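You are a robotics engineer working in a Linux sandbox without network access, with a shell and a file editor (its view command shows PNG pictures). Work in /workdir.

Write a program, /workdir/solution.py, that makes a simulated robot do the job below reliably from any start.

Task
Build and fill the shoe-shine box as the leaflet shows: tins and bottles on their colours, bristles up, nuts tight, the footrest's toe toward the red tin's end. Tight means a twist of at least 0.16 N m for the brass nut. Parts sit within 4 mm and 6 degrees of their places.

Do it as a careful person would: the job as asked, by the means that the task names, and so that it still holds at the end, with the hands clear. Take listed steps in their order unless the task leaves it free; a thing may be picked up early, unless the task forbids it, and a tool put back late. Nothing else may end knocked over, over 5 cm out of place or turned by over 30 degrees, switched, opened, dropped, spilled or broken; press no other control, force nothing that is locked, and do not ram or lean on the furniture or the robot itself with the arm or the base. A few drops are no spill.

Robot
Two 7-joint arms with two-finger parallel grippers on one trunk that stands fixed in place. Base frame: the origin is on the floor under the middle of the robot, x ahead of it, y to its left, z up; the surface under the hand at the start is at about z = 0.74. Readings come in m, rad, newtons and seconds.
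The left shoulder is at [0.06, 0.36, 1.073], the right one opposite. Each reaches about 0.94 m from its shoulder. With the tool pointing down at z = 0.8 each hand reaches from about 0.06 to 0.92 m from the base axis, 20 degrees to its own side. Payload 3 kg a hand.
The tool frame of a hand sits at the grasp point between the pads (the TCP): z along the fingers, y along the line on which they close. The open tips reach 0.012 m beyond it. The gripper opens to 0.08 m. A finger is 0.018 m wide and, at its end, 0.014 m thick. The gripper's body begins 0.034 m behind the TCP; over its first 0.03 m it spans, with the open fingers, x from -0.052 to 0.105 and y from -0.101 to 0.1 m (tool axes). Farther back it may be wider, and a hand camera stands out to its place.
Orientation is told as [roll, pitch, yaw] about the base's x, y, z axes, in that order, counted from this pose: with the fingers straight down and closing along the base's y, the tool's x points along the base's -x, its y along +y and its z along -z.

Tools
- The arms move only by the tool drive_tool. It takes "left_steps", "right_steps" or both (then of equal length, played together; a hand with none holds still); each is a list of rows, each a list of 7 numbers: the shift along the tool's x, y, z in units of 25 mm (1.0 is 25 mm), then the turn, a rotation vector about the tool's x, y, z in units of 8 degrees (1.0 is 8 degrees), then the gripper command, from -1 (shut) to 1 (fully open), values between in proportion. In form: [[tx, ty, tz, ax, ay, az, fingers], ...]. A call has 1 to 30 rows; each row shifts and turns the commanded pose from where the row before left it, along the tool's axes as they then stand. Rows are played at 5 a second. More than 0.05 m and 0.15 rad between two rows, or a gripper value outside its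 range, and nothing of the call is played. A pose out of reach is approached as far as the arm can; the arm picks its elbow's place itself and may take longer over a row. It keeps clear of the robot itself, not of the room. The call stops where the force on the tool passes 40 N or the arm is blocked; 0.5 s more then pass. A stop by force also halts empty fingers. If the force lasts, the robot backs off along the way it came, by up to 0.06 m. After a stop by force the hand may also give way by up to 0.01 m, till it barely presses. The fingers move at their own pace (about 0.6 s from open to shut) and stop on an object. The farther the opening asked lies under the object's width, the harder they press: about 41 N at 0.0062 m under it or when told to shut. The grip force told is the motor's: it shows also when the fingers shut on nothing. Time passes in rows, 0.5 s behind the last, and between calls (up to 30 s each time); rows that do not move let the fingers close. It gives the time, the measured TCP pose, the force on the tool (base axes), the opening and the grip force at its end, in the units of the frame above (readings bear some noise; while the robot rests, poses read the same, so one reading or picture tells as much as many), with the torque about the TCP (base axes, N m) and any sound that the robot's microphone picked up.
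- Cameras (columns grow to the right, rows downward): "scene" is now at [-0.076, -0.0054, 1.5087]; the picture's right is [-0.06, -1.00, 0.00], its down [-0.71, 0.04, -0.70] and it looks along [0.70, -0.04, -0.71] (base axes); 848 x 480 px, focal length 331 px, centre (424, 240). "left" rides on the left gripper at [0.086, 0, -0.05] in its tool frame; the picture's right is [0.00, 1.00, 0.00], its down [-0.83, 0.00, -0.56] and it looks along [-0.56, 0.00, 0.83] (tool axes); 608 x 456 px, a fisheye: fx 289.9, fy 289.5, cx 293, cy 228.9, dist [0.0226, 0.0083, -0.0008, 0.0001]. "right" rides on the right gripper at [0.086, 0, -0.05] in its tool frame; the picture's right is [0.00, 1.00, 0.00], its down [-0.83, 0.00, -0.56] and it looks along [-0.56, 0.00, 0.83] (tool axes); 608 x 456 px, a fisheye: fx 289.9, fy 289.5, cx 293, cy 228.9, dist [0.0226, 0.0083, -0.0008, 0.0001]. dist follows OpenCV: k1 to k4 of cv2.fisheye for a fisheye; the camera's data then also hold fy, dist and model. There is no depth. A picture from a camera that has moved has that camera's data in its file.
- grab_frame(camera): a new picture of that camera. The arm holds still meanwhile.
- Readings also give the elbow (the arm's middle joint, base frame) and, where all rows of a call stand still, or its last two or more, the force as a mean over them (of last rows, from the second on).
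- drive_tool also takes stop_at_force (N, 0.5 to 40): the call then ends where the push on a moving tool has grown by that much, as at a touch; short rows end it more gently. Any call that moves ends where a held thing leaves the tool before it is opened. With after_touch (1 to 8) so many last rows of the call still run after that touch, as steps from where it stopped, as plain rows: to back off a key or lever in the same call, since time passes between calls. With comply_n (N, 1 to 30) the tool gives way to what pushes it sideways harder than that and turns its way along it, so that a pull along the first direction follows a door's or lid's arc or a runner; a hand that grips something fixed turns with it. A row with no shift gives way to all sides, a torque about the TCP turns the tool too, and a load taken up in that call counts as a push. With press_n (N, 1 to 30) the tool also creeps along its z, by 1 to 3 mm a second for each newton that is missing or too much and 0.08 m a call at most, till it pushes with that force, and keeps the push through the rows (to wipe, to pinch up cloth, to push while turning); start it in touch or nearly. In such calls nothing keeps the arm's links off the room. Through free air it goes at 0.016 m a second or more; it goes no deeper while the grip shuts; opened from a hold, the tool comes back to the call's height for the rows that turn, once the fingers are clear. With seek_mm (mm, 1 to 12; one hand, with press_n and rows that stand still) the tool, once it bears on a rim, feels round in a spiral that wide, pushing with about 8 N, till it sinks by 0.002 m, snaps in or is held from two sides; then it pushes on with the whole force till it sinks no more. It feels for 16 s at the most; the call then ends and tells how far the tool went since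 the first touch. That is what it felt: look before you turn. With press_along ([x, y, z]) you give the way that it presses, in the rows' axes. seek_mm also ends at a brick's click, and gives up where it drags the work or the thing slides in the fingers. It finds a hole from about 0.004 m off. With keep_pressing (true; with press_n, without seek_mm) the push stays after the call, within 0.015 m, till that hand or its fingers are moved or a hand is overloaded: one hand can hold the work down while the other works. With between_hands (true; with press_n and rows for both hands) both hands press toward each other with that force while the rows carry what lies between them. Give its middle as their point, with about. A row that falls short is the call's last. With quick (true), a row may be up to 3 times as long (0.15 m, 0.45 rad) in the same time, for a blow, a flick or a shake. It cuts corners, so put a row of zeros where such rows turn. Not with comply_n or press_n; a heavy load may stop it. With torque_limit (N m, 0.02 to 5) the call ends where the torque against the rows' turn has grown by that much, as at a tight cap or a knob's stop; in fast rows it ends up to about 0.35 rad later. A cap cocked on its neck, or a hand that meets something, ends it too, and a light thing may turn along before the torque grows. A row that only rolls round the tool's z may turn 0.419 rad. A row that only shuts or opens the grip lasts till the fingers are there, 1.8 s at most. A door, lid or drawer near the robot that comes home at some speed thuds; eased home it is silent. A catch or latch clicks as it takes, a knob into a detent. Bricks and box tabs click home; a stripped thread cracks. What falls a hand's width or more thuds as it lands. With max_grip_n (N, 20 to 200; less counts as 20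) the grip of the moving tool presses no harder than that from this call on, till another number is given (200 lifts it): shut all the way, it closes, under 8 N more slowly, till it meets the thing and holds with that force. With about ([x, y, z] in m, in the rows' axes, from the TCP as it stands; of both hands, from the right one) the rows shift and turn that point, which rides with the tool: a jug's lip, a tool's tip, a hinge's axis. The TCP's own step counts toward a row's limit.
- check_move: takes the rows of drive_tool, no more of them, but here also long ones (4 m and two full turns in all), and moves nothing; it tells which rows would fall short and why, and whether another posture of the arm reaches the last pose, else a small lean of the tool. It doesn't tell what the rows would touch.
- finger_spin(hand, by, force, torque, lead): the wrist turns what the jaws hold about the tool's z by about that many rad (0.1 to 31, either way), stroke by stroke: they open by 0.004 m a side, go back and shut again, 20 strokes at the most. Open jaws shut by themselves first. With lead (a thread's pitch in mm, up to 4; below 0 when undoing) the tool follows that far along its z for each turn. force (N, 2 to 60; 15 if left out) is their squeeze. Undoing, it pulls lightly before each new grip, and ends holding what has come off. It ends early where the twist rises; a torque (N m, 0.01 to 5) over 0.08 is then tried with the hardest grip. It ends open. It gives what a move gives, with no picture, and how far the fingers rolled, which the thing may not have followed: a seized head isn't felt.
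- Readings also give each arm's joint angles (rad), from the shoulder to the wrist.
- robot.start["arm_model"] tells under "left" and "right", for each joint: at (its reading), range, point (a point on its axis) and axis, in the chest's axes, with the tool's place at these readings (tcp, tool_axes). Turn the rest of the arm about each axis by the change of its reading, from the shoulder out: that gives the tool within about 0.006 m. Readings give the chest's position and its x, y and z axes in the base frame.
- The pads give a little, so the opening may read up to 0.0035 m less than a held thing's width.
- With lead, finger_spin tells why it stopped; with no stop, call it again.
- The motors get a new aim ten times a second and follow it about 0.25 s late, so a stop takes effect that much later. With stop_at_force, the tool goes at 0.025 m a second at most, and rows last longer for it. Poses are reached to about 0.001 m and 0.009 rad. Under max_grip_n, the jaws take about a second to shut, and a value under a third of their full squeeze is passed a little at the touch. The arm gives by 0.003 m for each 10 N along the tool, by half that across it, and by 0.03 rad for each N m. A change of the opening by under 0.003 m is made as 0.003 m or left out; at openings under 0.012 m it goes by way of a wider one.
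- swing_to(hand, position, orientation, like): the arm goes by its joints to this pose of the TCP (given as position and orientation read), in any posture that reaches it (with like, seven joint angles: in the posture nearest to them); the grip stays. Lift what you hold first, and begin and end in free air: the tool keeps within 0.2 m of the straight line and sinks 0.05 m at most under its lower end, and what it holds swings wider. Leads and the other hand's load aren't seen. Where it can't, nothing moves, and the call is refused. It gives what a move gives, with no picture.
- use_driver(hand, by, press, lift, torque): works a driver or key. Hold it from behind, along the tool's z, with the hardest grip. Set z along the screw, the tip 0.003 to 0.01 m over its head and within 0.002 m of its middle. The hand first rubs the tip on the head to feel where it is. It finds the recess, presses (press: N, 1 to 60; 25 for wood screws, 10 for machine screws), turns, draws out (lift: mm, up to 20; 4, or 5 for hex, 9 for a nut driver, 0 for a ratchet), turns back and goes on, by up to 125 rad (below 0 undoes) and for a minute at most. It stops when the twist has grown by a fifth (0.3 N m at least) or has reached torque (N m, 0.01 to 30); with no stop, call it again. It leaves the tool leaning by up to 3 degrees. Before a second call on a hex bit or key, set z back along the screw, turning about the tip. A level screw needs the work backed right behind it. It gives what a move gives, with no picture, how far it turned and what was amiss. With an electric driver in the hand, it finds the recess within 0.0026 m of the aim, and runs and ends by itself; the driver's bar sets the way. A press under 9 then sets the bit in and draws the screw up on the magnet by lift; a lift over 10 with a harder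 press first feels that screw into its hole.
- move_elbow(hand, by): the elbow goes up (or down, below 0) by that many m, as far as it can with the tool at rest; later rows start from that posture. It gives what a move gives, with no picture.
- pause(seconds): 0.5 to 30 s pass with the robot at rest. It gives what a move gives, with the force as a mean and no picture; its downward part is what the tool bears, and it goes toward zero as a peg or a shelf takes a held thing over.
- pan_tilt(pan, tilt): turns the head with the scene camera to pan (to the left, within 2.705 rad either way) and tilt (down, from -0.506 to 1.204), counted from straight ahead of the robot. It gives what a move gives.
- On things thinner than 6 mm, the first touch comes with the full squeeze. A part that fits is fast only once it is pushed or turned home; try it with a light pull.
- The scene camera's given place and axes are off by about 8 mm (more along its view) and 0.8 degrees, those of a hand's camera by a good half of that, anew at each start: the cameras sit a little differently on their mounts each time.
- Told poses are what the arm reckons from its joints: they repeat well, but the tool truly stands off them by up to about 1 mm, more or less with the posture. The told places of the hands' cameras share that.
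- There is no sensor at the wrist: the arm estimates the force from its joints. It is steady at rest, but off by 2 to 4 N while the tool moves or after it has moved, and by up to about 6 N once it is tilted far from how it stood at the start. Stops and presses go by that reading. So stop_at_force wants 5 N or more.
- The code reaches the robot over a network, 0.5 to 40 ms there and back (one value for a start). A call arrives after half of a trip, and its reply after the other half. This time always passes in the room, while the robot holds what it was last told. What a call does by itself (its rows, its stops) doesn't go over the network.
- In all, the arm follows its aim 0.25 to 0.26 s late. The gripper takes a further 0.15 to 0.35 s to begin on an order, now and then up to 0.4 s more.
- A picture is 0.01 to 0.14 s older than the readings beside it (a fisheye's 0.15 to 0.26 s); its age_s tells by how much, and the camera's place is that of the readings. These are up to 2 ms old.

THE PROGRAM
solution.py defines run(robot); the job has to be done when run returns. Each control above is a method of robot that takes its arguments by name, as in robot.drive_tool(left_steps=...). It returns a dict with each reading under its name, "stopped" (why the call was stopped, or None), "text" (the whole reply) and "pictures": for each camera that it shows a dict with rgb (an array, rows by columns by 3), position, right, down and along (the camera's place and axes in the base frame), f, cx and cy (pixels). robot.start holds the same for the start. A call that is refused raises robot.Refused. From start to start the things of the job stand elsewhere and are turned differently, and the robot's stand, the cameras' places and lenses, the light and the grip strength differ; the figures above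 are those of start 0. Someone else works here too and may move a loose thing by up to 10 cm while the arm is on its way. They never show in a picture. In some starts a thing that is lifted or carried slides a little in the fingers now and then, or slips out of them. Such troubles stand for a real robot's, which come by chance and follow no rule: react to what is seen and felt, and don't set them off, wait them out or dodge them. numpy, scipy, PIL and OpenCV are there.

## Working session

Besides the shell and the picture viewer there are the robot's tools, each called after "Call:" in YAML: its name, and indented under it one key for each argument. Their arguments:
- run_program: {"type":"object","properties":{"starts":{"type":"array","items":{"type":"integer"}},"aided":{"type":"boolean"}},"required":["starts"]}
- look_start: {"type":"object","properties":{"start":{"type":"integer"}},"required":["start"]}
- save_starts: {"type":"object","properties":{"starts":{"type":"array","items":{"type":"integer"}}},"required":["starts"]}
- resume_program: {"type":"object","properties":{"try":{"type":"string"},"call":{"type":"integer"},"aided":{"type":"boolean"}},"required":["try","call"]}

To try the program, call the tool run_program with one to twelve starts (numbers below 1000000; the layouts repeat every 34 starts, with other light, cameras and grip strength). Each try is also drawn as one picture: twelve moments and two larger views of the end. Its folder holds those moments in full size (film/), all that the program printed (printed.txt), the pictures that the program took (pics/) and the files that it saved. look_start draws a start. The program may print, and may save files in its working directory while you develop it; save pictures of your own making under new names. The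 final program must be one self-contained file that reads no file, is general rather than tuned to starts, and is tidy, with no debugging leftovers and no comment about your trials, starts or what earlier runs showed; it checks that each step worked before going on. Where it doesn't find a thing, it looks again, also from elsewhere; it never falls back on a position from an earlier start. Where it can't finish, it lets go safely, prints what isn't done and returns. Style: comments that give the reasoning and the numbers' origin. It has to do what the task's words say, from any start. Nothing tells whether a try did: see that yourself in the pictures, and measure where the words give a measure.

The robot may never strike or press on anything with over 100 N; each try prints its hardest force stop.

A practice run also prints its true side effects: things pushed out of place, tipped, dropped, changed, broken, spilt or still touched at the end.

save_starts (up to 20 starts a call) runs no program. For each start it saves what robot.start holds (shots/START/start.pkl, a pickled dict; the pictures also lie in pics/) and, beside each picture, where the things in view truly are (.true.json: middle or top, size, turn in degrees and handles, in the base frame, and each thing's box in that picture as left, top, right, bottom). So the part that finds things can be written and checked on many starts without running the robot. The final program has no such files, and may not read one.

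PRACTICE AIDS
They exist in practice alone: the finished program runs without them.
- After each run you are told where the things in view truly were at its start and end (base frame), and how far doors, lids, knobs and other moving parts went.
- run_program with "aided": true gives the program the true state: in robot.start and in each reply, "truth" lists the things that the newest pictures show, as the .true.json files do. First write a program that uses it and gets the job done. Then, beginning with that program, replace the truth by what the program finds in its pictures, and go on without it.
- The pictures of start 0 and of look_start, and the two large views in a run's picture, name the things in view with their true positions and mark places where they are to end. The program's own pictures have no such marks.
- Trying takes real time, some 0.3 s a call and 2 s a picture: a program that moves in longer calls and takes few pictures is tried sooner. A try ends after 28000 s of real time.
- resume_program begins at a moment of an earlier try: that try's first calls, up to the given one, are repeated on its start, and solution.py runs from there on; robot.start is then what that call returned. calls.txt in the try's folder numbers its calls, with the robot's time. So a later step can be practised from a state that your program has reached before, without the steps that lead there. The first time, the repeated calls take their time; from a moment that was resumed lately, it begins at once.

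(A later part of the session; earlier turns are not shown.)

```bash
cd /workdir/dev; cat src/30_vision.py src/35_base.py src/40_world.py src/45_find.py
```

```text
# ---------------------------------------------------------------------------
# Pictures, and fitting shapes to their edges
# ---------------------------------------------------------------------------

EDGES_KEPT = 5


class View:
    """One picture with its camera. mount is the correction of the camera's told place, gain that of its colours."""

    def __init__(self, picture, mount, in_front=(), gain=1.0):
        self.rgb, self.gain = picture['rgb'].astype(np.float32), gain
        self.told = frame(picture['position'])
        axes = np.stack([picture['right'], picture['down'], picture['along']], 1)
        self.told[:3, :3] = Rotation.from_matrix(axes).as_matrix()
        self.mount, self.in_front = mount, list(in_front)
        self.focal = np.array([picture['f'], picture.get('fy', picture['f'])])
        self.middle = np.array([picture['cx'], picture['cy']])
        self.fisheye = picture.get('dist')
        self.smooth = cv2.GaussianBlur(self.rgb, (0, 0), 0.7)
        self.slopes = [cv2.Sobel(self.smooth, cv2.CV_32F, *axis, scale=1 / 8) for axis in ((1, 0), (0, 1))]

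    @property
    def pose(self):
        return self.told @ self.mount

    def evidence(self):
        return evidence_of(self)

    def pixels(self, local):
        """Pixels of points given in the camera's axes."""
        if self.fisheye is None:
            return local[..., :2] / np.maximum(local[..., 2:], 1e-6) * self.focal + self.middle
        radius = np.hypot(local[..., 0], local[..., 1]) + 1e-12
        angle = np.arctan2(radius, local[..., 2])
        k, square = self.fisheye, angle * angle
        bent = angle * (1 + square * (k[0] + square * (k[1] + square * (k[2] + square * k[3]))))
        return local[..., :2] * (bent / radius)[..., None] * self.focal + self.middle

    def project(self, points):
        return self.pixels(carry(inverse(self.pose), points))

    def rays(self, pixels):
        """The directions in which these pixels of a fisheye look."""
        angles = np.linspace(0, 1.5, 100)
        bent = self.pixels(np.c_[np.sin(angles), 0 * angles, np.cos(angles)])[:, 0]
        flat = (pixels - self.middle) / self.focal
        angle = np.interp(np.linalg.norm(flat, axis=-1), (bent - self.middle[0]) / self.focal[0], angles)[..., None]
        return np.concatenate([unit(flat) * np.sin(angle), np.cos(angle)], -1) @ self.pose[:3, :3].T

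    def shows(self, pixels):
        """The fisheye's picture is black beyond 1.1 focal lengths from its middle."""
        rows, columns = self.rgb.shape[:2]
        inside = (pixels >= 3).all(-1) & (pixels[..., 0] < columns - 4) & (pixels[..., 1] < rows - 4)
        if self.fisheye is not None:
            inside &= np.linalg.norm((pixels - self.middle) / self.focal, axis=-1) < 1.07
        return inside

    def clear(self, points, others=()):
        """Which points are in the picture and hidden neither by a hand nor by one of the others."""
        clear = self.shows(self.project(points))
        for (shape, pose), grow in [(o, 2.5 * MM) for o in self.in_front] + [(o, 0.0) for o in others]:
            back = inverse(pose)
            eye, local = carry(back, self.pose[:3, 3]), carry(back, points[clear])
            clear[clear] = ~shape.hides(local + 1.5 * MM * unit(eye - local), eye, grow)
        return clear

    def edges_across(self, pixels, normals, reach):
        """The clearest edges on a line across each pixel: how far off (px), how clear (0 to 1)."""
        steps = np.arange(-reach - 1, reach + 1.01, 0.5)
        line = pixels[:, None] + normals[:, None] * steps[:, None]
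        du, dv = (sample(slope, line) for slope in self.slopes)
        nu, nv = normals[:, None, :1], normals[:, None, 1:]
        across = np.linalg.norm(du * nu + dv * nv, axis=2)
        along = np.linalg.norm(dv * nu - du * nv, axis=2)
        before, here, after = across[:, :-2], across[:, 1:-1], across[:, 2:]
        peak = (here > before) & (here >= after)
        offsets = steps[1:-1] + 0.25 * (after - before) / np.where(peak, 2 * here - before - after, 1) * peak
        # An edge counts by its contrast, so that one in the shade counts too. The grain reaches
        # about 2 grey levels per px; an edge that runs at a slant to the outline is another one.
        brightness = np.linalg.norm(sample(self.smooth, line[:, 1:-1]), axis=2)
        contrast = np.maximum(here - 1.5 * along[:, 1:-1] - 1.5, 0) * peak / (brightness + 40)
        best = np.argsort(-contrast, axis=1)[:, :EDGES_KEPT]
        contrast = np.take_along_axis(contrast, best, 1)
        return np.take_along_axis(offsets, best, 1), contrast / (contrast + 0.04)


def sample(image, pixels):
    """Bilinear samples at a 2-D array of pixels."""
    return cv2.remap(image, pixels.astype(np.float32), None, cv2.INTER_LINEAR, borderMode=cv2.BORDER_REPLICATE)


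def tints(rgb):
    """Brightness and two colour differences as logarithms, so that a colour cast only shifts them."""
    r, g, b = np.moveaxis(np.log(rgb + 15.0), -1, 0)
    return np.stack([g, 2 * (r - g), 2 * (g - b)], -1).astype(np.float32)


class Sighting:
    """The outline that a shape at a pose should show in a view, and the edges found near it."""

    def __init__(self, view, shape, pose, others, reach):
        self.view = view
        local = inverse(view.pose) @ pose
        points, directions, silhouette = shape.outline(inverse(local)[:3, 3])
        pixels = view.pixels(carry(local, points))
        ahead = view.pixels(carry(local, points + 0.5 * MM * directions)) - pixels
        # An edge point stands for as much of the outline as it covers in the picture, 4 px at most.
        length = np.linalg.norm(ahead, axis=1) * EDGE_STEP / (0.5 * MM)
        keep = view.clear(carry(pose, points), others) & (length > 0.7)
        self.points, self.pixels, self.silhouette = points[keep], pixels[keep], silhouette[keep]
        self.normals = unit(ahead[keep])[:, ::-1] * (1, -1)
        self.weights = np.minimum(length[keep] / 4, 1)
        self.offsets, self.clarity = np.zeros((2, 0, EDGES_KEPT))
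        if keep.any():
            self.offsets, self.clarity = view.edges_across(self.pixels, self.normals, reach)

    def moved(self, local):
        """How far (px) each point lies across the outline with the shape at this pose before the camera."""
        return np.sum((self.view.pixels(carry(local, self.points)) - self.pixels) * self.normals, 1)


def fit(seen, spreads, others=(), wide=False):
    """Finds the numbers x for which shapes match the edges in their views.

    seen lists (view, shape, place): place(x) is the shape's pose for that view. spreads tells how
    far each number may be from 0. Every outline point is drawn to the edges near it by their
    clarity and nearness; "near" shrinks to 0.7 px, so stray edges drop out. That finds its way from
    about 5 px off; a wide fit starts from the best of many guesses and finds it from 16 px.
    Returns x and the share of the outline that lies on edges.
    """
    spreads = np.asarray(spreads, float)
    backs = [inverse(view.pose) for view, _, _ in seen]
    x = np.zeros(len(spreads))
    for near, reach in ((1.8, 16), (1.8, 6), (1.1, 4), (0.7, 3)) if wide else ((2.5, 7), (1.3, 4), (0.7, 3)):
        sightings = [Sighting(view, shape, place(x * spreads), others, reach) for view, shape, place in seen]

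        def moved(x):
            return np.concatenate([s.moved(back @ place(x * spreads)) for s, back, (_, _, place) in zip(sightings, backs, seen)])

        offsets = np.vstack([s.offsets for s in sightings])
        clarity = np.vstack([s.clarity for s in sightings])
        # Neighbouring points share their errors, so about four of them count as one measurement.
        weights = np.concatenate([s.weights for s in sightings]) / 4
        if weights.sum() < 2:
            return np.zeros(len(x)), 0.0
        slopes = np.stack([moved(x + 0.01 * step) / 0.01 for step in np.eye(len(x))], 1)

        def pulls(change, near):
            return clarity * np.exp(-0.5 * ((offsets - (slopes @ change)[:, None]) / near) ** 2)

        change = np.zeros(len(x))
        if reach > 10:
            guesses = np.random.default_rng(0).normal(size=(2000, len(x))) * np.linspace(0, 1.7, 2000)[:, None] ** 0.5
            change = max(guesses, key=lambda guess: weights @ np.log(pulls(guess, near).sum(1) + 0.25) - guess @ guess / 2)
        for _ in range(12):
            pull = pulls(change, near)
            pull *= (weights / near ** 2 / (pull.sum(1) + 0.25))[:, None]
            normal = slopes.T @ (slopes * pull.sum(1)[:, None]) + np.eye(len(x))
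            change = np.linalg.solve(normal, slopes.T @ (pull * offsets).sum(1) - x)
        x = x + change
    return x * spreads, np.average(pulls(change, 1.0).max(1), weights=weights)


def fitted(views, shape, pose, spreads, others=(), wide=False, axes=np.eye(4)):
    """A shape's pose as the views show it, and its support.

    spreads are three shifts (mm) and three turns (degrees) about its centre, along the given axes.
    """
    pivot = axes.copy()
    pivot[:3, 3] = carry(pose, shape.centre)
    local = inverse(pivot) @ pose

    def place(x):
        return pivot @ frame(x[:3], x[3:]) @ local

    x, support = fit([(view, shape, place) for view in views], np.multiply(spreads, [MM] * 3 + [DEG] * 3), others, wide)
    return place(x), support
# ---------------------------------------------------------------------------
# Finding the base, and with it the true places of the cameras
# ---------------------------------------------------------------------------


def level_grid(pose, x_range, y_range, cell):
    """Points on the x-y plane of a pose: rows run along x, columns along y."""
    x, y = np.meshgrid(np.arange(*x_range, cell), np.arange(*y_range, cell), indexing='ij')
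    return carry(pose, np.stack([x, y, np.zeros_like(x)], -1))


def match_base(view, guess, reach, yaws, cell):
    """Slides a drawing of the empty base over the view, flattened onto the guessed plane.

    Returns the correlation and the pose at the best match.
    """
    half = np.array([110, 160]) * MM
    plan = level_grid(np.eye(4), (-half[0], half[0]), (-half[1], half[1]), cell)
    drawing = np.tile(BOARD_COLOUR.astype(float), plan.shape[:2] + (1,))
    for solid in BASE.solids:
        if solid.colour:
            drawing[solid.depth(plan + UP * solid.corners[:, 2].max()) > -1e-6] = COLOURS[solid.colour][-3]
    best = (-1.0, guess)
    for yaw in yaws:
        plane = guess @ turn(z=yaw)
        grid = level_grid(plane, *[(-h - reach, h + reach) for h in half], cell)
        flat = tints(sample(view.smooth, view.project(grid)))
        clear = view.clear(grid.reshape(-1, 3)).reshape(grid.shape[:2])
        flat[~clear] = flat[clear].mean(0) if clear.any() else 0
        _, score, _, (column, row) = cv2.minMaxLoc(cv2.matchTemplate(flat, tints(drawing), cv2.TM_CCOEFF_NORMED))
        best = max(best, (score, plane @ shift(row * cell - reach, column * cell - reach)), key=lambda found: found[0])
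    return best


def calibrate(views, guess):
    """Finds the base's pose and corrects the camera's mount, from views at several turns of one hand.

    An error of the mount turns with the hand while the base stays, which tells the two apart.
    Returns the pose and the share of the base's outline that lies on edges.
    """
    mount = views[0].mount
    spreads = np.r_[[20 * MM] * 3, 0.3 * DEG, 0.3 * DEG, 5 * DEG, [5 * MM] * 3, [0.5 * DEG] * 3]

    def placer(view, base):
        # Moving the camera by a step looks like moving the base by the opposite step.
        camera = view.pose
        return lambda x: camera @ inverse(frame(x[6:9], x[9:12])) @ inverse(camera) @ nudged(base, x[:3], x[3:6])

    # First each view by itself, then the numbers that put the discs where most views showed them.
    marks = np.array([[x * MM, y * MM, 0] for x, y in SEATS.values()])
    alone = []
    for view in views:
        _, rough = match_base(view, guess, 50 * MM, np.array([-4, 0, 4]) * DEG, 2 * MM)
        pose, support = fitted([view], BASE, rough, (4, 4, 5, 1, 1, 1), wide=True)
        if support > 0.25:
            alone.append((view, placer(view, guess), view.project(carry(pose, marks))))
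    if len(alone) < 3:
        return guess, 0.0
    x = spreads * least_squares(
        lambda x: np.concatenate([x] + [(view.project(carry(place(x * spreads), marks)) - pixels).ravel()
                                        for view, place, pixels in alone]), np.zeros(12), loss='soft_l1').x
    base = nudged(guess, x[:3], x[3:6])
    mount[:] = mount @ frame(x[6:9], x[9:12])
    x, support = fit([(view, BASE, placer(view, base)) for view in views], spreads / 3)
    mount[:] = mount @ frame(x[6:9], x[9:12])
    return nudged(base, x[:3], x[3:6]), support
# ---------------------------------------------------------------------------
# What stands where
# ---------------------------------------------------------------------------

BOARD_Z, TABLE_Z = -14 * MM, -26 * MM   # the work board that the kit lies on, and the table
WORK_BOARD = Shape(block(-205, 134, -440, 440, -26, -14, 'beech'))
LEAFLET = Shape(Solid(oblong(0, 186, -210, 210), oblong(145, 148, -210, 210), 0, 265, 'white'))

# The racks are part of the work board. Each is given by the pose of the part that stands in it.
ALONG_Y = turn(z=90 * DEG)
RACKS = [(kind, shift(x * MM, y * MM, z * MM) @ ALONG_Y) for kind, x, y, z in (
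    ('divider', -165, 300, -14), ('side board', -115, 300, -14), ('side board', -65, 300, -14),
    ('end board', 5, 255, -14), ('end board', 90, 355, -14), ('bridge', -160, 0, -4))]
SOCKETS = shift(0, -340 * MM, 0) @ turn(z=-90 * DEG)
FITTINGS = Shape(
    *[block(x - 10, x + 10, y + end * reach - 7, y + end * reach + 7, -14, 2) for end in (-1, 1) for x, y, reach in
      ((-165, 300, 97), (-115, 300, 97), (-65, 300, 97), (5, 255, 50), (90, 355, 50))],
    *[block(-186, -134, end * 80 - 5, end * 80 + 5, -14, 4) for end in (-1, 1)],
    *[rod(8.5, -14, 0, None, 0, y) for y in (-310, -370)],
    *[rod(4, -14, -2, None, -165, y) for y in (-345, -400)])
BIN = Shape(block(20, 260, 470, 660, -26, 110))


def ground(points):
    """The height of the base, the work board or the table under each point."""
    x, y = points[..., 0], points[..., 1]
    on_base = (abs(x) < BASE.high[0]) & (abs(y) < BASE.high[1])
    on_board = (x > WORK_BOARD.low[0]) & (x < WORK_BOARD.high[0]) & (abs(y) < WORK_BOARD.high[1])
    return np.where(on_base, 0.0, np.where(on_board, BOARD_Z, TABLE_Z))


class Thing:
    """A part or a fixture. pose is None while it is lost; place is where it sits in the box, once it does."""

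    def __init__(self, kind, pose=None, shape=None):
        self.kind, self.pose, self.place = kind, pose, None
        self.shape = shape or SHAPES[kind]
        self.last_seen = None
        self.sure = False   # just confirmed from several sides

    @property
    def centre(self):
        return carry(self.pose, self.shape.centre)

    def lose(self):
        self.last_seen, self.pose, self.place = self.centre, None, None


class Obstacles:
    """Points on everything that stands above the ground, for keeping the hands clear."""

    def __init__(self, things):
        points = np.vstack([carry(t.pose, t.shape.points) for t in things if t.pose is not None] +
                           [WORK_BOARD.edges[:, :3]])
        # The flat tops of base and board are left to ground(), which is exact and quicker.
        flat = (abs(points[:, 2] - ground(points)) < MM) & (abs(ground(points + 6 * MM) - ground(points - 6 * MM)) < MM)
        self.points = points[~flat & (points[:, 2] > TABLE_Z)].astype(np.float32)

    def clearance(self, pose, blocks, enough=12 * MM, standing=False):
        """The least distance, up to enough, between these blocks at a pose and anything else (but the ground, if they stand on it)."""
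        corners = carry(pose, blocks[:, CORNERS])
        least = enough if standing else min(enough, (corners[..., 2] - ground(corners)).min())
        low, high = corners.min((0, 1)) - enough, corners.max((0, 1)) + enough
        near = self.points[self.points[:, 2] > low[2]]
        near = near[((near > low) & (near < high)).all(1)]
        return min(least, block_distance(carry(inverse(pose), near), blocks))


CORNERS = np.array([(x, y, z) for x in (0, 1) for y in (2, 3) for z in (4, 5)])


def block_distance(points, blocks):
    if len(points) == 0:
        return np.inf
    outside = [np.maximum(blocks[:, 2 * k, None] - points[:, k], points[:, k] - blocks[:, 2 * k + 1, None]) for k in range(3)]
    return np.maximum(np.maximum(outside[0], outside[1]), outside[2]).min()


def padded_hand(opening):
    """The hand's blocks in metres. Parts far from the fingers stray more when the hand is a little turned."""
    pads = np.array([0.5] * 6 + [3, 3, 4, 4, 8, 12])
    return (hand_blocks(opening) + pads[:, None] * (-1, 1, -1, 1, -1, 1)) * MM


def bounding_block(shape):
    return np.stack([shape.low, shape.high], 1).reshape(1, 6)
# ---------------------------------------------------------------------------
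# Searching pictures for things whose place is not known
# ---------------------------------------------------------------------------

CELL, TILE = 4 * MM, 24   # the search grid, and the cells along a side of the tiles that it is done in
SLANTS = 8                # edges are told apart by their direction in steps of 22.5 degrees
MATERIALS = [name for name in COLOURS if name not in ('board', 'table')]


def colour_evidence(rgb, heights):
    """For each material, from -1 to 1: how much better it explains these colours than the ground behind them does."""
    seen = tints(rgb)

    def density(name, spread):
        misses = (seen[..., None, :] - tints(np.array(COLOURS[name]))) / np.float32(spread)
        return np.exp(-0.5 * np.sum(misses * misses, -1)).mean(-1) / np.prod(spread)

    # The spreads are those measured on the parts, and on the evenly coloured board and table. The
    # cap keeps a part that has the ground's own colour from counting as absent.
    parts = {name: density(name, (0.28, 0.11, 0.15)) for name in MATERIALS}
    behind = np.select([heights > BOARD_Z, heights > TABLE_Z], [parts['walnut'], density('board', (0.18, 0.045, 0.07))],
                       density('table', (0.15, 0.04, 0.05)))
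    background = np.minimum(0.6 * behind, 45) + 0.3 * np.mean(list(parts.values()), 0)
    return np.stack([np.tanh(0.5 * np.log((parts[name] + 0.5) / (background + 2))) for name in MATERIALS])


def evidence_of(view):
    """Maps at half the picture's size: one for edges of each slant, then one for each material. 0 where the hand hides."""
    du, dv = view.slopes
    brightness = np.linalg.norm(view.smooth, axis=2)
    maps = []
    for angle in np.arange(SLANTS) * np.pi / SLANTS:
        c, s = np.float32(np.cos(angle)), np.float32(np.sin(angle))
        along, across = np.linalg.norm(du * c + dv * s, axis=2), np.linalg.norm(dv * c - du * s, axis=2)
        contrast = np.maximum(across - 1.5 * along - 1.5, 0) / (brightness + 40)
        # Edges are widened to half a grid cell either way, and count less amid print or bristles.
        clarity = cv2.dilate(contrast / (contrast + 0.04), np.ones((3, 3)))[::2, ::2]
        maps.append(2 * (clarity - 0.7 * cv2.GaussianBlur(clarity, (0, 0), 6) - 0.12))
    eye, rays = view.pose[:3, 3], view.rays(2.0 * np.moveaxis(np.indices(maps[0].shape)[::-1], 0, -1))
    heights = ground(eye + rays * (BOARD_Z - eye[2]) / np.minimum(rays[..., 2:], -0.1))
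    maps = np.concatenate([maps, 0.6 * colour_evidence(view.smooth[::2, ::2] * view.gain, heights)]).astype(np.float32)
    clear = view.clear(eye + 0.3 * rays[::2, ::2].reshape(-1, 3)).reshape(rays[::2, ::2].shape[:2])
    return maps * cv2.erode(np.kron(clear, np.ones((2, 2), np.float32)), np.ones((3, 3)), borderValue=0)


def even_directions(count):
    z, angle = 1 - (2 * np.arange(count) + 1) / count, np.arange(count) * np.pi * (3 - np.sqrt(5))
    return np.c_[np.sqrt(1 - z * z)[:, None] * np.c_[np.cos(angle), np.sin(angle)], z]


SIGHTS = even_directions(160)


@functools.cache
def marks_of(shape, sight):
    """What a shape shows from one of the SIGHTS: 48 points on edges and 24 on faces, each with its direction and its map."""
    eye = shape.centre + 0.3 * SIGHTS[sight]

    def some(weights, count):
        return np.searchsorted(np.cumsum(weights), (np.arange(count) + 0.5) / count * np.sum(weights))

    points, directions, silhouette = shape.outline(eye)
    edges = some(np.linalg.norm(np.cross(directions, SIGHTS[sight]), axis=1) * (1 + silhouette), 48)
    spots, colours = shape.faces(eye)
    faces = some(np.ones(len(spots)), 24)
    return np.vstack([np.c_[points[edges] - shape.centre, directions[edges], np.full(48, -1)],
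                      np.c_[spots[faces] - shape.centre, np.zeros((24, 3)), [SLANTS + MATERIALS.index(c) for c in colours[faces]]]])


def sweep(views, shape, stances, region, levels, count):
    """Tries a shape in each stance on each cell of a region (x0, x1, y0, y1). Returns the best few poses.

    A stance is a pose with the shape's centre over the origin and its lowest point at height 0.
    levels(points) gives the heights on which it may stand there.
    """
    steps = (np.arange(TILE) - (TILE - 1) / 2) * CELL
    cells = np.array([(x, y, 0) for x in steps for y in steps])
    # Nine knots of a tile are projected exactly, its cells by a parabola through them.
    knots = np.array([(x, y, 0) for x in (-1, 0, 1) for y in (-1, 0, 1)]) * steps[-1]
    t = steps / steps[-1]
    blend = np.kron(*[np.array([t * (t - 1) / 2, 1 - t * t, t * (t + 1) / 2], np.float32)] * 2)
    turns, centres = stances[:, :3, :3], stances[:, :3, :3] @ shape.centre + stances[:, :3, 3]
    x0, x1, y0, y1 = region
    found = []
    for x, y in itertools.product(*[np.arange(low, high, TILE * CELL) - steps[0] for low, high in ((x0, x1), (y0, y1))]):
        for level in levels(1.3 * knots + (x, y, 0)):
            middle = np.array([x, y, level])
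            scores, seen = np.zeros((len(stances), len(cells)), np.float32), np.zeros(len(cells))
            for view in views:
                rows = view.evidence.shape[1]
                shown = sample(view.evidence[0], view.project(cells + middle + centres[0])[None] / 2)[0] != 0
                if shown.mean() < 0.05:
                    continue
                sights = np.argmax((view.pose[:3, 3] - middle - centres[0]) @ turns @ SIGHTS.T, 1)
                marks = np.array([marks_of(shape, sight) for sight in sights])
                points = marks[..., :3] @ turns.transpose(0, 2, 1) + (centres + middle)[:, None]
                pixels = view.project(points[:, :, None] + knots) / 2
                ahead = view.project(points + MM * marks[..., 3:6] @ turns.transpose(0, 2, 1)) / 2 - pixels[:, :, 4]
                slant = np.round(np.arctan2(ahead[..., 1], ahead[..., 0]) * SLANTS / np.pi) % SLANTS
                top = rows * np.where(marks[..., 6] < 0, slant, marks[..., 6]).astype(np.float32).reshape(-1, 1)
                u, v = (pixels[..., axis].astype(np.float32).reshape(-1, 9) @ blend for axis in (0, 1))
                values = cv2.remap(np.vstack(view.evidence), u, np.clip(v, 0, rows - 1, out=v) + top, cv2.INTER_NEAREST)
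                scores += values.reshape(len(stances), -1, len(cells)).mean(1)
                seen += shown
            best = scores.max(0) / (seen + 1) * ((cells[:, 0] + x < x1) & (cells[:, 1] + y < y1))
            peaks = np.flatnonzero((best == maximum_filter(best.reshape(TILE, TILE), 5).ravel()) & (best > 0))
            found += [(best[k], frame(cells[k] + middle) @ stances[scores[:, k].argmax()]) for k in peaks]
    chosen = []
    for _, pose in sorted(found, key=lambda peak: -peak[0]):
        if len(chosen) < count and all(np.linalg.norm(carry(pose - other, shape.centre)) > 10 * MM for other in chosen):
            chosen.append(pose)
    return chosen


def stances_of(shape, lean, yaws):
    poses = np.array([turn(z=yaw) @ lean @ frame(-shape.centre) for yaw in yaws])
    return shift(z=-carry(poses[0], shape.corners)[:, 2].min()) @ poses


def likeness(views, shape, pose, others):
    """How well a shape at a pose explains the views, and how much of it they show (1 for all of it in one view).

    A part that is there gives 0.4 to 0.9, bare ground about 0.
    """
    total = shown = 0.0
    for view in views:
        spots, colours = shape.faces(carry(inverse(pose), view.pose[:3, 3]))
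        spots = carry(pose, spots)
        clear = view.clear(spots, others)
        sighting = Sighting(view, shape, pose, others, 3)
        if clear.any() and sighting.weights.sum() > 6:
            edges = np.average((sighting.clarity * np.exp(-0.5 * sighting.offsets ** 2)).max(1), weights=sighting.weights)
            u, v = np.round(view.project(spots[clear]) / 2).astype(int).T
            colour = view.evidence[[SLANTS + MATERIALS.index(name) for name in colours[clear]], v, u].mean()
            total, shown = total + clear.mean() * (edges + 0.7 * colour), shown + clear.mean()
    return total / (shown + 0.1), shown
```

```bash
cd /workdir/dev; cat src/47_scene.py src/50_arm.py
```

```text
# ---------------------------------------------------------------------------
# The scene: what the pictures have shown of every part
# ---------------------------------------------------------------------------

FOUND, DOUBTFUL = 0.36, 0.2   # likeness from which a part counts as found, and under which as gone

# How a part may lie about, as turns about its x axis in degrees: upright, over the work board's
# edge or against the leaflet, on its side, upside down. The footrest tips over its row of pegs.
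# The rarer a stance is, the more it has to beat the others by in likeness.
LEANS = {'tin': {0: 0, 24: 0.06, 90: 0.2, 180: 0.28}, 'nut': {0: 0, 24: 0.08, 90: 0.1, 180: 0.1},
         'bottle': {0: 0, 32: 0.05, 55: 0.05, 90: 0}, 'dauber': {0: 0, 40: 0.05, 70: 0.05, 94: 0},
         'brush': {0: 0, 22: 0.06, 90: 0.08, 180: 0.1}, 'footrest': {0: 0, 52: 0, -52: 0, 180: 0.08},
         'bridge': {0: 0, 90: 0.05, 180: 0}, 'divider': {0: 0, 45: 0.05, 90: 0}, 'board': {0: 0, 45: 0.05, 90: 0}}


def is_round(kind):
    return kind.split()[-1] in ('tin', 'bottle', 'dauber', 'nut')


def around(point, reach):
    return point[0] - reach, point[0] + reach, point[1] - reach, point[1] + reach


def is_level(pose):
    return tilt(pose) < 2 * DEG


class Scene:
    def __init__(self):
        self.base = Thing('base', np.eye(4), BASE)
        self.leaflet = Thing('leaflet', None, LEAFLET)
        self.fixtures = [self.base, self.leaflet, Thing('fittings', np.eye(4), FITTINGS), Thing('bin', np.eye(4), BIN)]
        self.things = [Thing(kind) for kind in (*SEATS, 'nut', 'nut', 'footrest')] + [Thing(*rack) for rack in RACKS]

    def obstacles(self, *without):
        return Obstacles([t for t in self.fixtures + self.things if t not in without])

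    def others(self, *without):
        """What may hide a part."""
        return [(t.shape, t.pose) for t in [self.base, *self.things] if t.pose is not None and t not in without]

    @property
    def lost(self):
        return [t for t in self.things if t.pose is None]

    def find_leaflet(self, views):
        """The leaflet stands behind the box, facing the robot. Returns whether it was found."""

        def best(poses):
            return max([fitted(views, LEAFLET, pose, (3, 6, 1, 0.1, 0.1, 1), self.others()) for pose in poses],
                       key=lambda found: found[1], default=(None, 0))

        stances = stances_of(LEAFLET, np.eye(4), np.arange(-14, 15) * DEG)
        pose, support = best(sweep(views, LEAFLET, stances, (0.21, 0.33, -0.09, 0.09), lambda points: [TABLE_Z], 8))
        if pose is not None:
            # Its long foot fixes all but the place along that line, which only its two sides show.
            pose, support = best([pose @ shift(y=y) for y in np.arange(-0.24, 0.24, 10 * MM)])
        self.leaflet.pose = pose
        return support > 0.4

    def track_base(self, views):
        """The base is loose and slides under a few newtons, with all that is in it."""
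        old = self.base.pose
        level = frame(old[:3, 3] * (1, 1, 0), (0, 0, heading(old[:, 0])))
        fits = [fitted(views, BASE, level, spreads, self.others(self.base), wide)
                for spreads, wide in (((1, 1, 0.7, 0.12, 0.12, 0.2), False), ((4, 4, 0.7, 0.12, 0.12, 1), True))]
        pose, support = fits[int(fits[1][1] > fits[0][1] + 0.02)]
        if support > 0.2:
            self.base.pose = pose
            for thing in self.things:
                if thing.place:
                    thing.pose = pose @ inverse(old) @ thing.pose
        return support

    def refit(self, thing, views, wide=False):
        """Corrects a part's pose by the views. Returns its likeness, or None if they show too little of it."""
        others = self.others(thing)
        if thing.place:
            spreads = (1.2, 1.2, 1, 0.7, 0.7, 0.7)
        else:
            spreads = (3, 3, 0.7, 0.3, 0.3, 2) if is_level(thing.pose) else (3, 3, 2, 4, 4, 4)
        pose, _ = fitted(views, thing.shape, thing.pose, spreads, others, wide)
        score, shown = likeness(views, thing.shape, pose, others)
        if shown < 0.4:
            return None
        if score > DOUBTFUL:
            thing.pose = pose
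        return score

    def misfit(self, shape, pose, without):
        """How far (m) a pose sinks into something, or floats above everything."""
        points = carry(pose, shape.points)
        depth = (ground(points) - points[:, 2]).max()
        touch = depth
        for other in self.fixtures + self.things:
            if other.pose is not None and other is not without:
                if np.linalg.norm(other.centre - carry(pose, shape.centre)) < shape.radius + other.shape.radius:
                    into = other.shape.depth(carry(inverse(other.pose), points)).max()
                    # Pins, sockets and racks reach into the parts that they hold.
                    depth, touch = max(depth, into * (other.kind != 'fittings')), max(touch, into)
        return max(depth, -touch)

    def sightings(self, thing, views, region):
        """Poses in a region that look like this part, each with the rarity of its stance."""
        shape, others = thing.shape, self.others(thing)
        # What falls into the filled box comes to lie on the parts there.
        heaps = [0.012, 0.024, 0.036] if any(t.place for t in self.things) else []

        def levels(points):
            heights = np.unique(ground(points))
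            return [*heights, *heaps] if heights.max() == 0 else heights

        for lean, rarity in LEANS[thing.kind.split()[-1]].items():
            # The far end of a part moves by 7 mm from one stance to the next.
            radius = shape.radius * (abs(np.sin(lean * DEG)) if is_round(thing.kind) else 1)
            yaws = np.linspace(0, 2 * np.pi, max(1, int(2 * np.pi * radius / (7 * MM))), endpoint=False)
            poses = sweep(views, shape, stances_of(shape, turn(x=lean * DEG), yaws), region, levels, 4)
            for pose in poses + [pose for kind, pose in RACKS if kind == thing.kind and lean == 0]:
                spreads = (3, 3, 3, 7, 7, 4) if lean else (3, 3, 1.2, 0.3, 0.3, 4)
                yield fitted(views, shape, pose, spreads, others)[0], rarity

    def search(self, things, views, region):
        """Gives lost parts the poses that explain the views best, the clearest first."""

        def merit(thing, pose, rarity):
            score, shown = likeness(views, thing.shape, pose, self.others(thing))
            # Up to 3 mm of misfit are within the errors. One view alone does not tell a part's height.
            return score - rarity - 0.04 * max(self.misfit(thing.shape, pose, thing) / MM - 3, 0) - 0.3 * max(1.5 - shown, 0)

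        poses = {}
        for thing in things:
            if thing.kind not in poses:
                poses[thing.kind] = list(self.sightings(thing, views, region))
        queue = [[merit(thing, *found), thing, *found] for thing in things for found in poses[thing.kind]]
        while queue := sorted((entry for entry in queue if entry[1].pose is None and entry[0] > FOUND), key=lambda entry: -entry[0]):
            score, thing, pose, rarity = queue[0]
            # Parts found meanwhile may have taken its room.
            queue[0][0] = merit(thing, pose, rarity)
            if queue[0][0] > score - 0.01:
                thing.pose = pose

    def update(self, views, region):
        """Checks all that the views show against what is known, and searches the region for what is missing."""
        self.track_base(views)
        unclear = []
        for thing in self.things:
            score = None if thing.pose is None else self.refit(thing, views, wide=not thing.place)
            if score is not None and score < (DOUBTFUL if thing.place else 0.5):
                unclear += [(thing, thing.pose)] * bool(score > DOUBTFUL)
                thing.lose()
        self.search(self.lost, views, region)
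        for thing, pose in unclear:
            if thing.pose is None and self.misfit(thing.shape, pose, thing) < 5 * MM:
                thing.pose = pose
# ---------------------------------------------------------------------------
# The arms. Outside this class every pose is in the box's axes. Each arm has
# its own pose of the box, which takes up that arm's errors of about 1 mm.
# ---------------------------------------------------------------------------

DOWN = np.diag([-1.0, 1.0, -1.0, 1.0])   # the tool at orientation [0, 0, 0]
FULL_OPENING = 80 * MM
STRETCH = 0.713      # shoulder to wrist; the straight arm has 0.719 m
TWIST = 148 * DEG    # the last joint goes 164 degrees either way from its middle


class Trouble(Exception):
    """A step did not go as planned. The job looks again and tries anew."""


class Arm:
    def __init__(self, robot, side):
        self.robot, self.side, self.sign = robot, side, 1 if side == 'left' else -1
        self.reading = robot.start
        self.box = np.eye(4)
        self.mount, self.gain = np.eye(4), 1.0
        self.told_aim = self.told
        self.opening = FULL_OPENING
        self.load = self.hold = None   # the thing in the fingers, and its pose in the tool's axes

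    def read(self, name):
        return self.reading[f'{self.side}_{name}']

    @property
    def told(self):
        return frame(self.read('position'), Rotation.from_euler('xyz', self.read('orientation')).as_rotvec()) @ DOWN

    @property
    def pose(self):
        return inverse(self.box) @ self.told

    @property
    def aim(self):
        return inverse(self.box) @ self.told_aim

    @property
    def gap(self):
        return self.read('finger_gap')

    @property
    def shoulder(self):
        return carry(inverse(self.box), (0.06, 0.36 * self.sign, 1.073))

    @property
    def park(self):
        """High on the arm's own side, out of the other arm's way and of the head camera's view."""
        return inverse(self.box) @ shift(0.42, 0.42 * self.sign, 1.08) @ DOWN

    def posture(self, poses):
        """For tool poses: the distance from shoulder to wrist, and the turn of the last joint.

        By the arm's model the wrist lies 0.207 m behind the TCP and 0.088 m beside the tool's axis,
        on the shoulder's side. The turn is 0 with the camera toward the shoulder; the joint's range
        has its middle at 45 degrees toward the other arm.
        """
        x, z = poses[..., :3, 0], poses[..., :3, 2]
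        out = poses[..., :3, 3] - 0.207 * z - self.shoulder
        along = np.sum(out * z, -1)
        side = out - along[..., None] * z
        twist = np.arctan2(np.sum(np.cross(side, x) * z, -1), -np.sum(side * x, -1))
        middle = -45 * DEG * self.sign
        return np.hypot(along, np.linalg.norm(side, axis=-1) - 0.088), middle + wrapped(twist - middle)

    def effort(self, poses):
        """How awkward tool poses are for this arm; infinite where it cannot take them."""
        stretch, twist = self.posture(poses)
        off_middle = abs(twist + 45 * DEG * self.sign)
        lean = np.arccos(np.clip(-poses[..., 2, 2], -1, 1))
        effort = (np.maximum(stretch - 0.67, 0) / 0.03) ** 2 + (off_middle / (150 * DEG)) ** 4 + (lean / (50 * DEG)) ** 2
        return np.where((stretch < STRETCH) & (off_middle < TWIST) & (lean < 62 * DEG), effort, np.inf)

    def within_reach(self, pose):
        """The pose, drawn toward the shoulder as far as needed."""
        for _ in range(4):
            excess = self.posture(pose)[0] - STRETCH
            if excess > 0:
                pose = frame(unit((self.shoulder - pose[:3, 3]) * (1, 1, 0)) * (excess + 0.2 * MM)) @ pose
        return pose

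    def row(self, a, b):
        step = inverse(a) @ b
        fingers = np.clip(2 * self.opening / FULL_OPENING - 1, -1, 1)
        return [float(v) for v in (*step[:3, 3] / (25 * MM), *rotation_vector(step) / (8 * DEG), fingers)]

    def call(self, tool, **arguments):
        try:
            self.reading = getattr(self.robot, tool)(**arguments)
        except self.robot.Refused as refusal:
            raise Trouble(f'{tool} was refused: {refusal}') from refusal
        return self.reading

    def drive(self, poses, step=35 * MM, swing=7.5 * DEG, **options):
        """Goes through the poses in rows no longer than step and swing. Returns why it stopped, or None."""
        path = [self.told_aim]
        for goal in poses:
            goal = self.box @ goal
            distance, angle = apart(path[-1], goal)
            count = max(1, int(np.ceil(max(distance / step, angle / swing) - 1e-6)))
            path += [between(path[-1], goal, (k + 1) / count) for k in range(count)]
        rows = [self.row(a, b) for a, b in zip(path, path[1:])]
        for part in np.array_split(np.arange(len(rows)), int(np.ceil(len(rows) / 30))):
            stopped = self.call('drive_tool', **{f'{self.side}_steps': [rows[k] for k in part]}, **options)['stopped']
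            # The robot counts rows on from its own aim, not from where the tool stands. That aim is
            # the path's end as long as the arm followed; otherwise the tool's place is the best guess.
            self.told_aim = path[part[-1] + 1]
            distance, angle = apart(self.told, self.told_aim)
            if stopped or distance > 5 * MM or angle > 2 * DEG:
                self.told_aim = self.told
            if stopped:
                return stopped
        return None

    def move(self, poses, **speed):
        """A move through free air, which has to arrive."""
        stopped = self.drive(poses, **speed)
        if stopped:
            raise Trouble(f'the {self.side} arm was stopped: {stopped}')

    def settle(self, goal, within=0.35 * MM):
        """Brings the tool to a pose more exactly than a plain move does.

        The arm leaves out changes under about 1 mm or half a degree, so it is led off by 3 mm and
        1.5 degrees and comes back in one row, until it lands well.
        """
        for attempt in range(7):
            self.told_aim = between(self.told_aim, self.told, 1 / (1 + attempt) if attempt < 2 else 0.35)
            self.move([nudged(goal, [3 * MM] * 3, [1.5 * DEG] * 3)] * 3 + [goal])
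            miss = self.pose @ inverse(goal)
            if (np.linalg.norm(self.pose[:2, 3] - goal[:2, 3]) < within
                    and np.linalg.norm(rotation_vector(miss)) < within / 0.1):
                break

    def grip(self, opening):
        self.opening = float(np.clip(opening, 0, FULL_OPENING))
        self.drive([self.aim] * 2)

    def back_off(self):
        """Draws the open fingers off a thing, slowly as long as they are beside it."""
        self.move([self.aim @ shift(z=-25 * MM)], step=8 * MM)
        self.move([self.aim @ shift(z=-35 * MM)])

    def look(self):
        # The picture is up to 0.26 s older than the readings, so the arm has to have stood for that long.
        self.call('pause', seconds=0.5)
        picture = self.robot.grab_frame(camera=self.side)['pictures'][self.side]
        view = View(picture, self.mount, [(hand_shape(self.gap), self.pose)], self.gain)
        view.told = inverse(self.box) @ view.told
        return view
```

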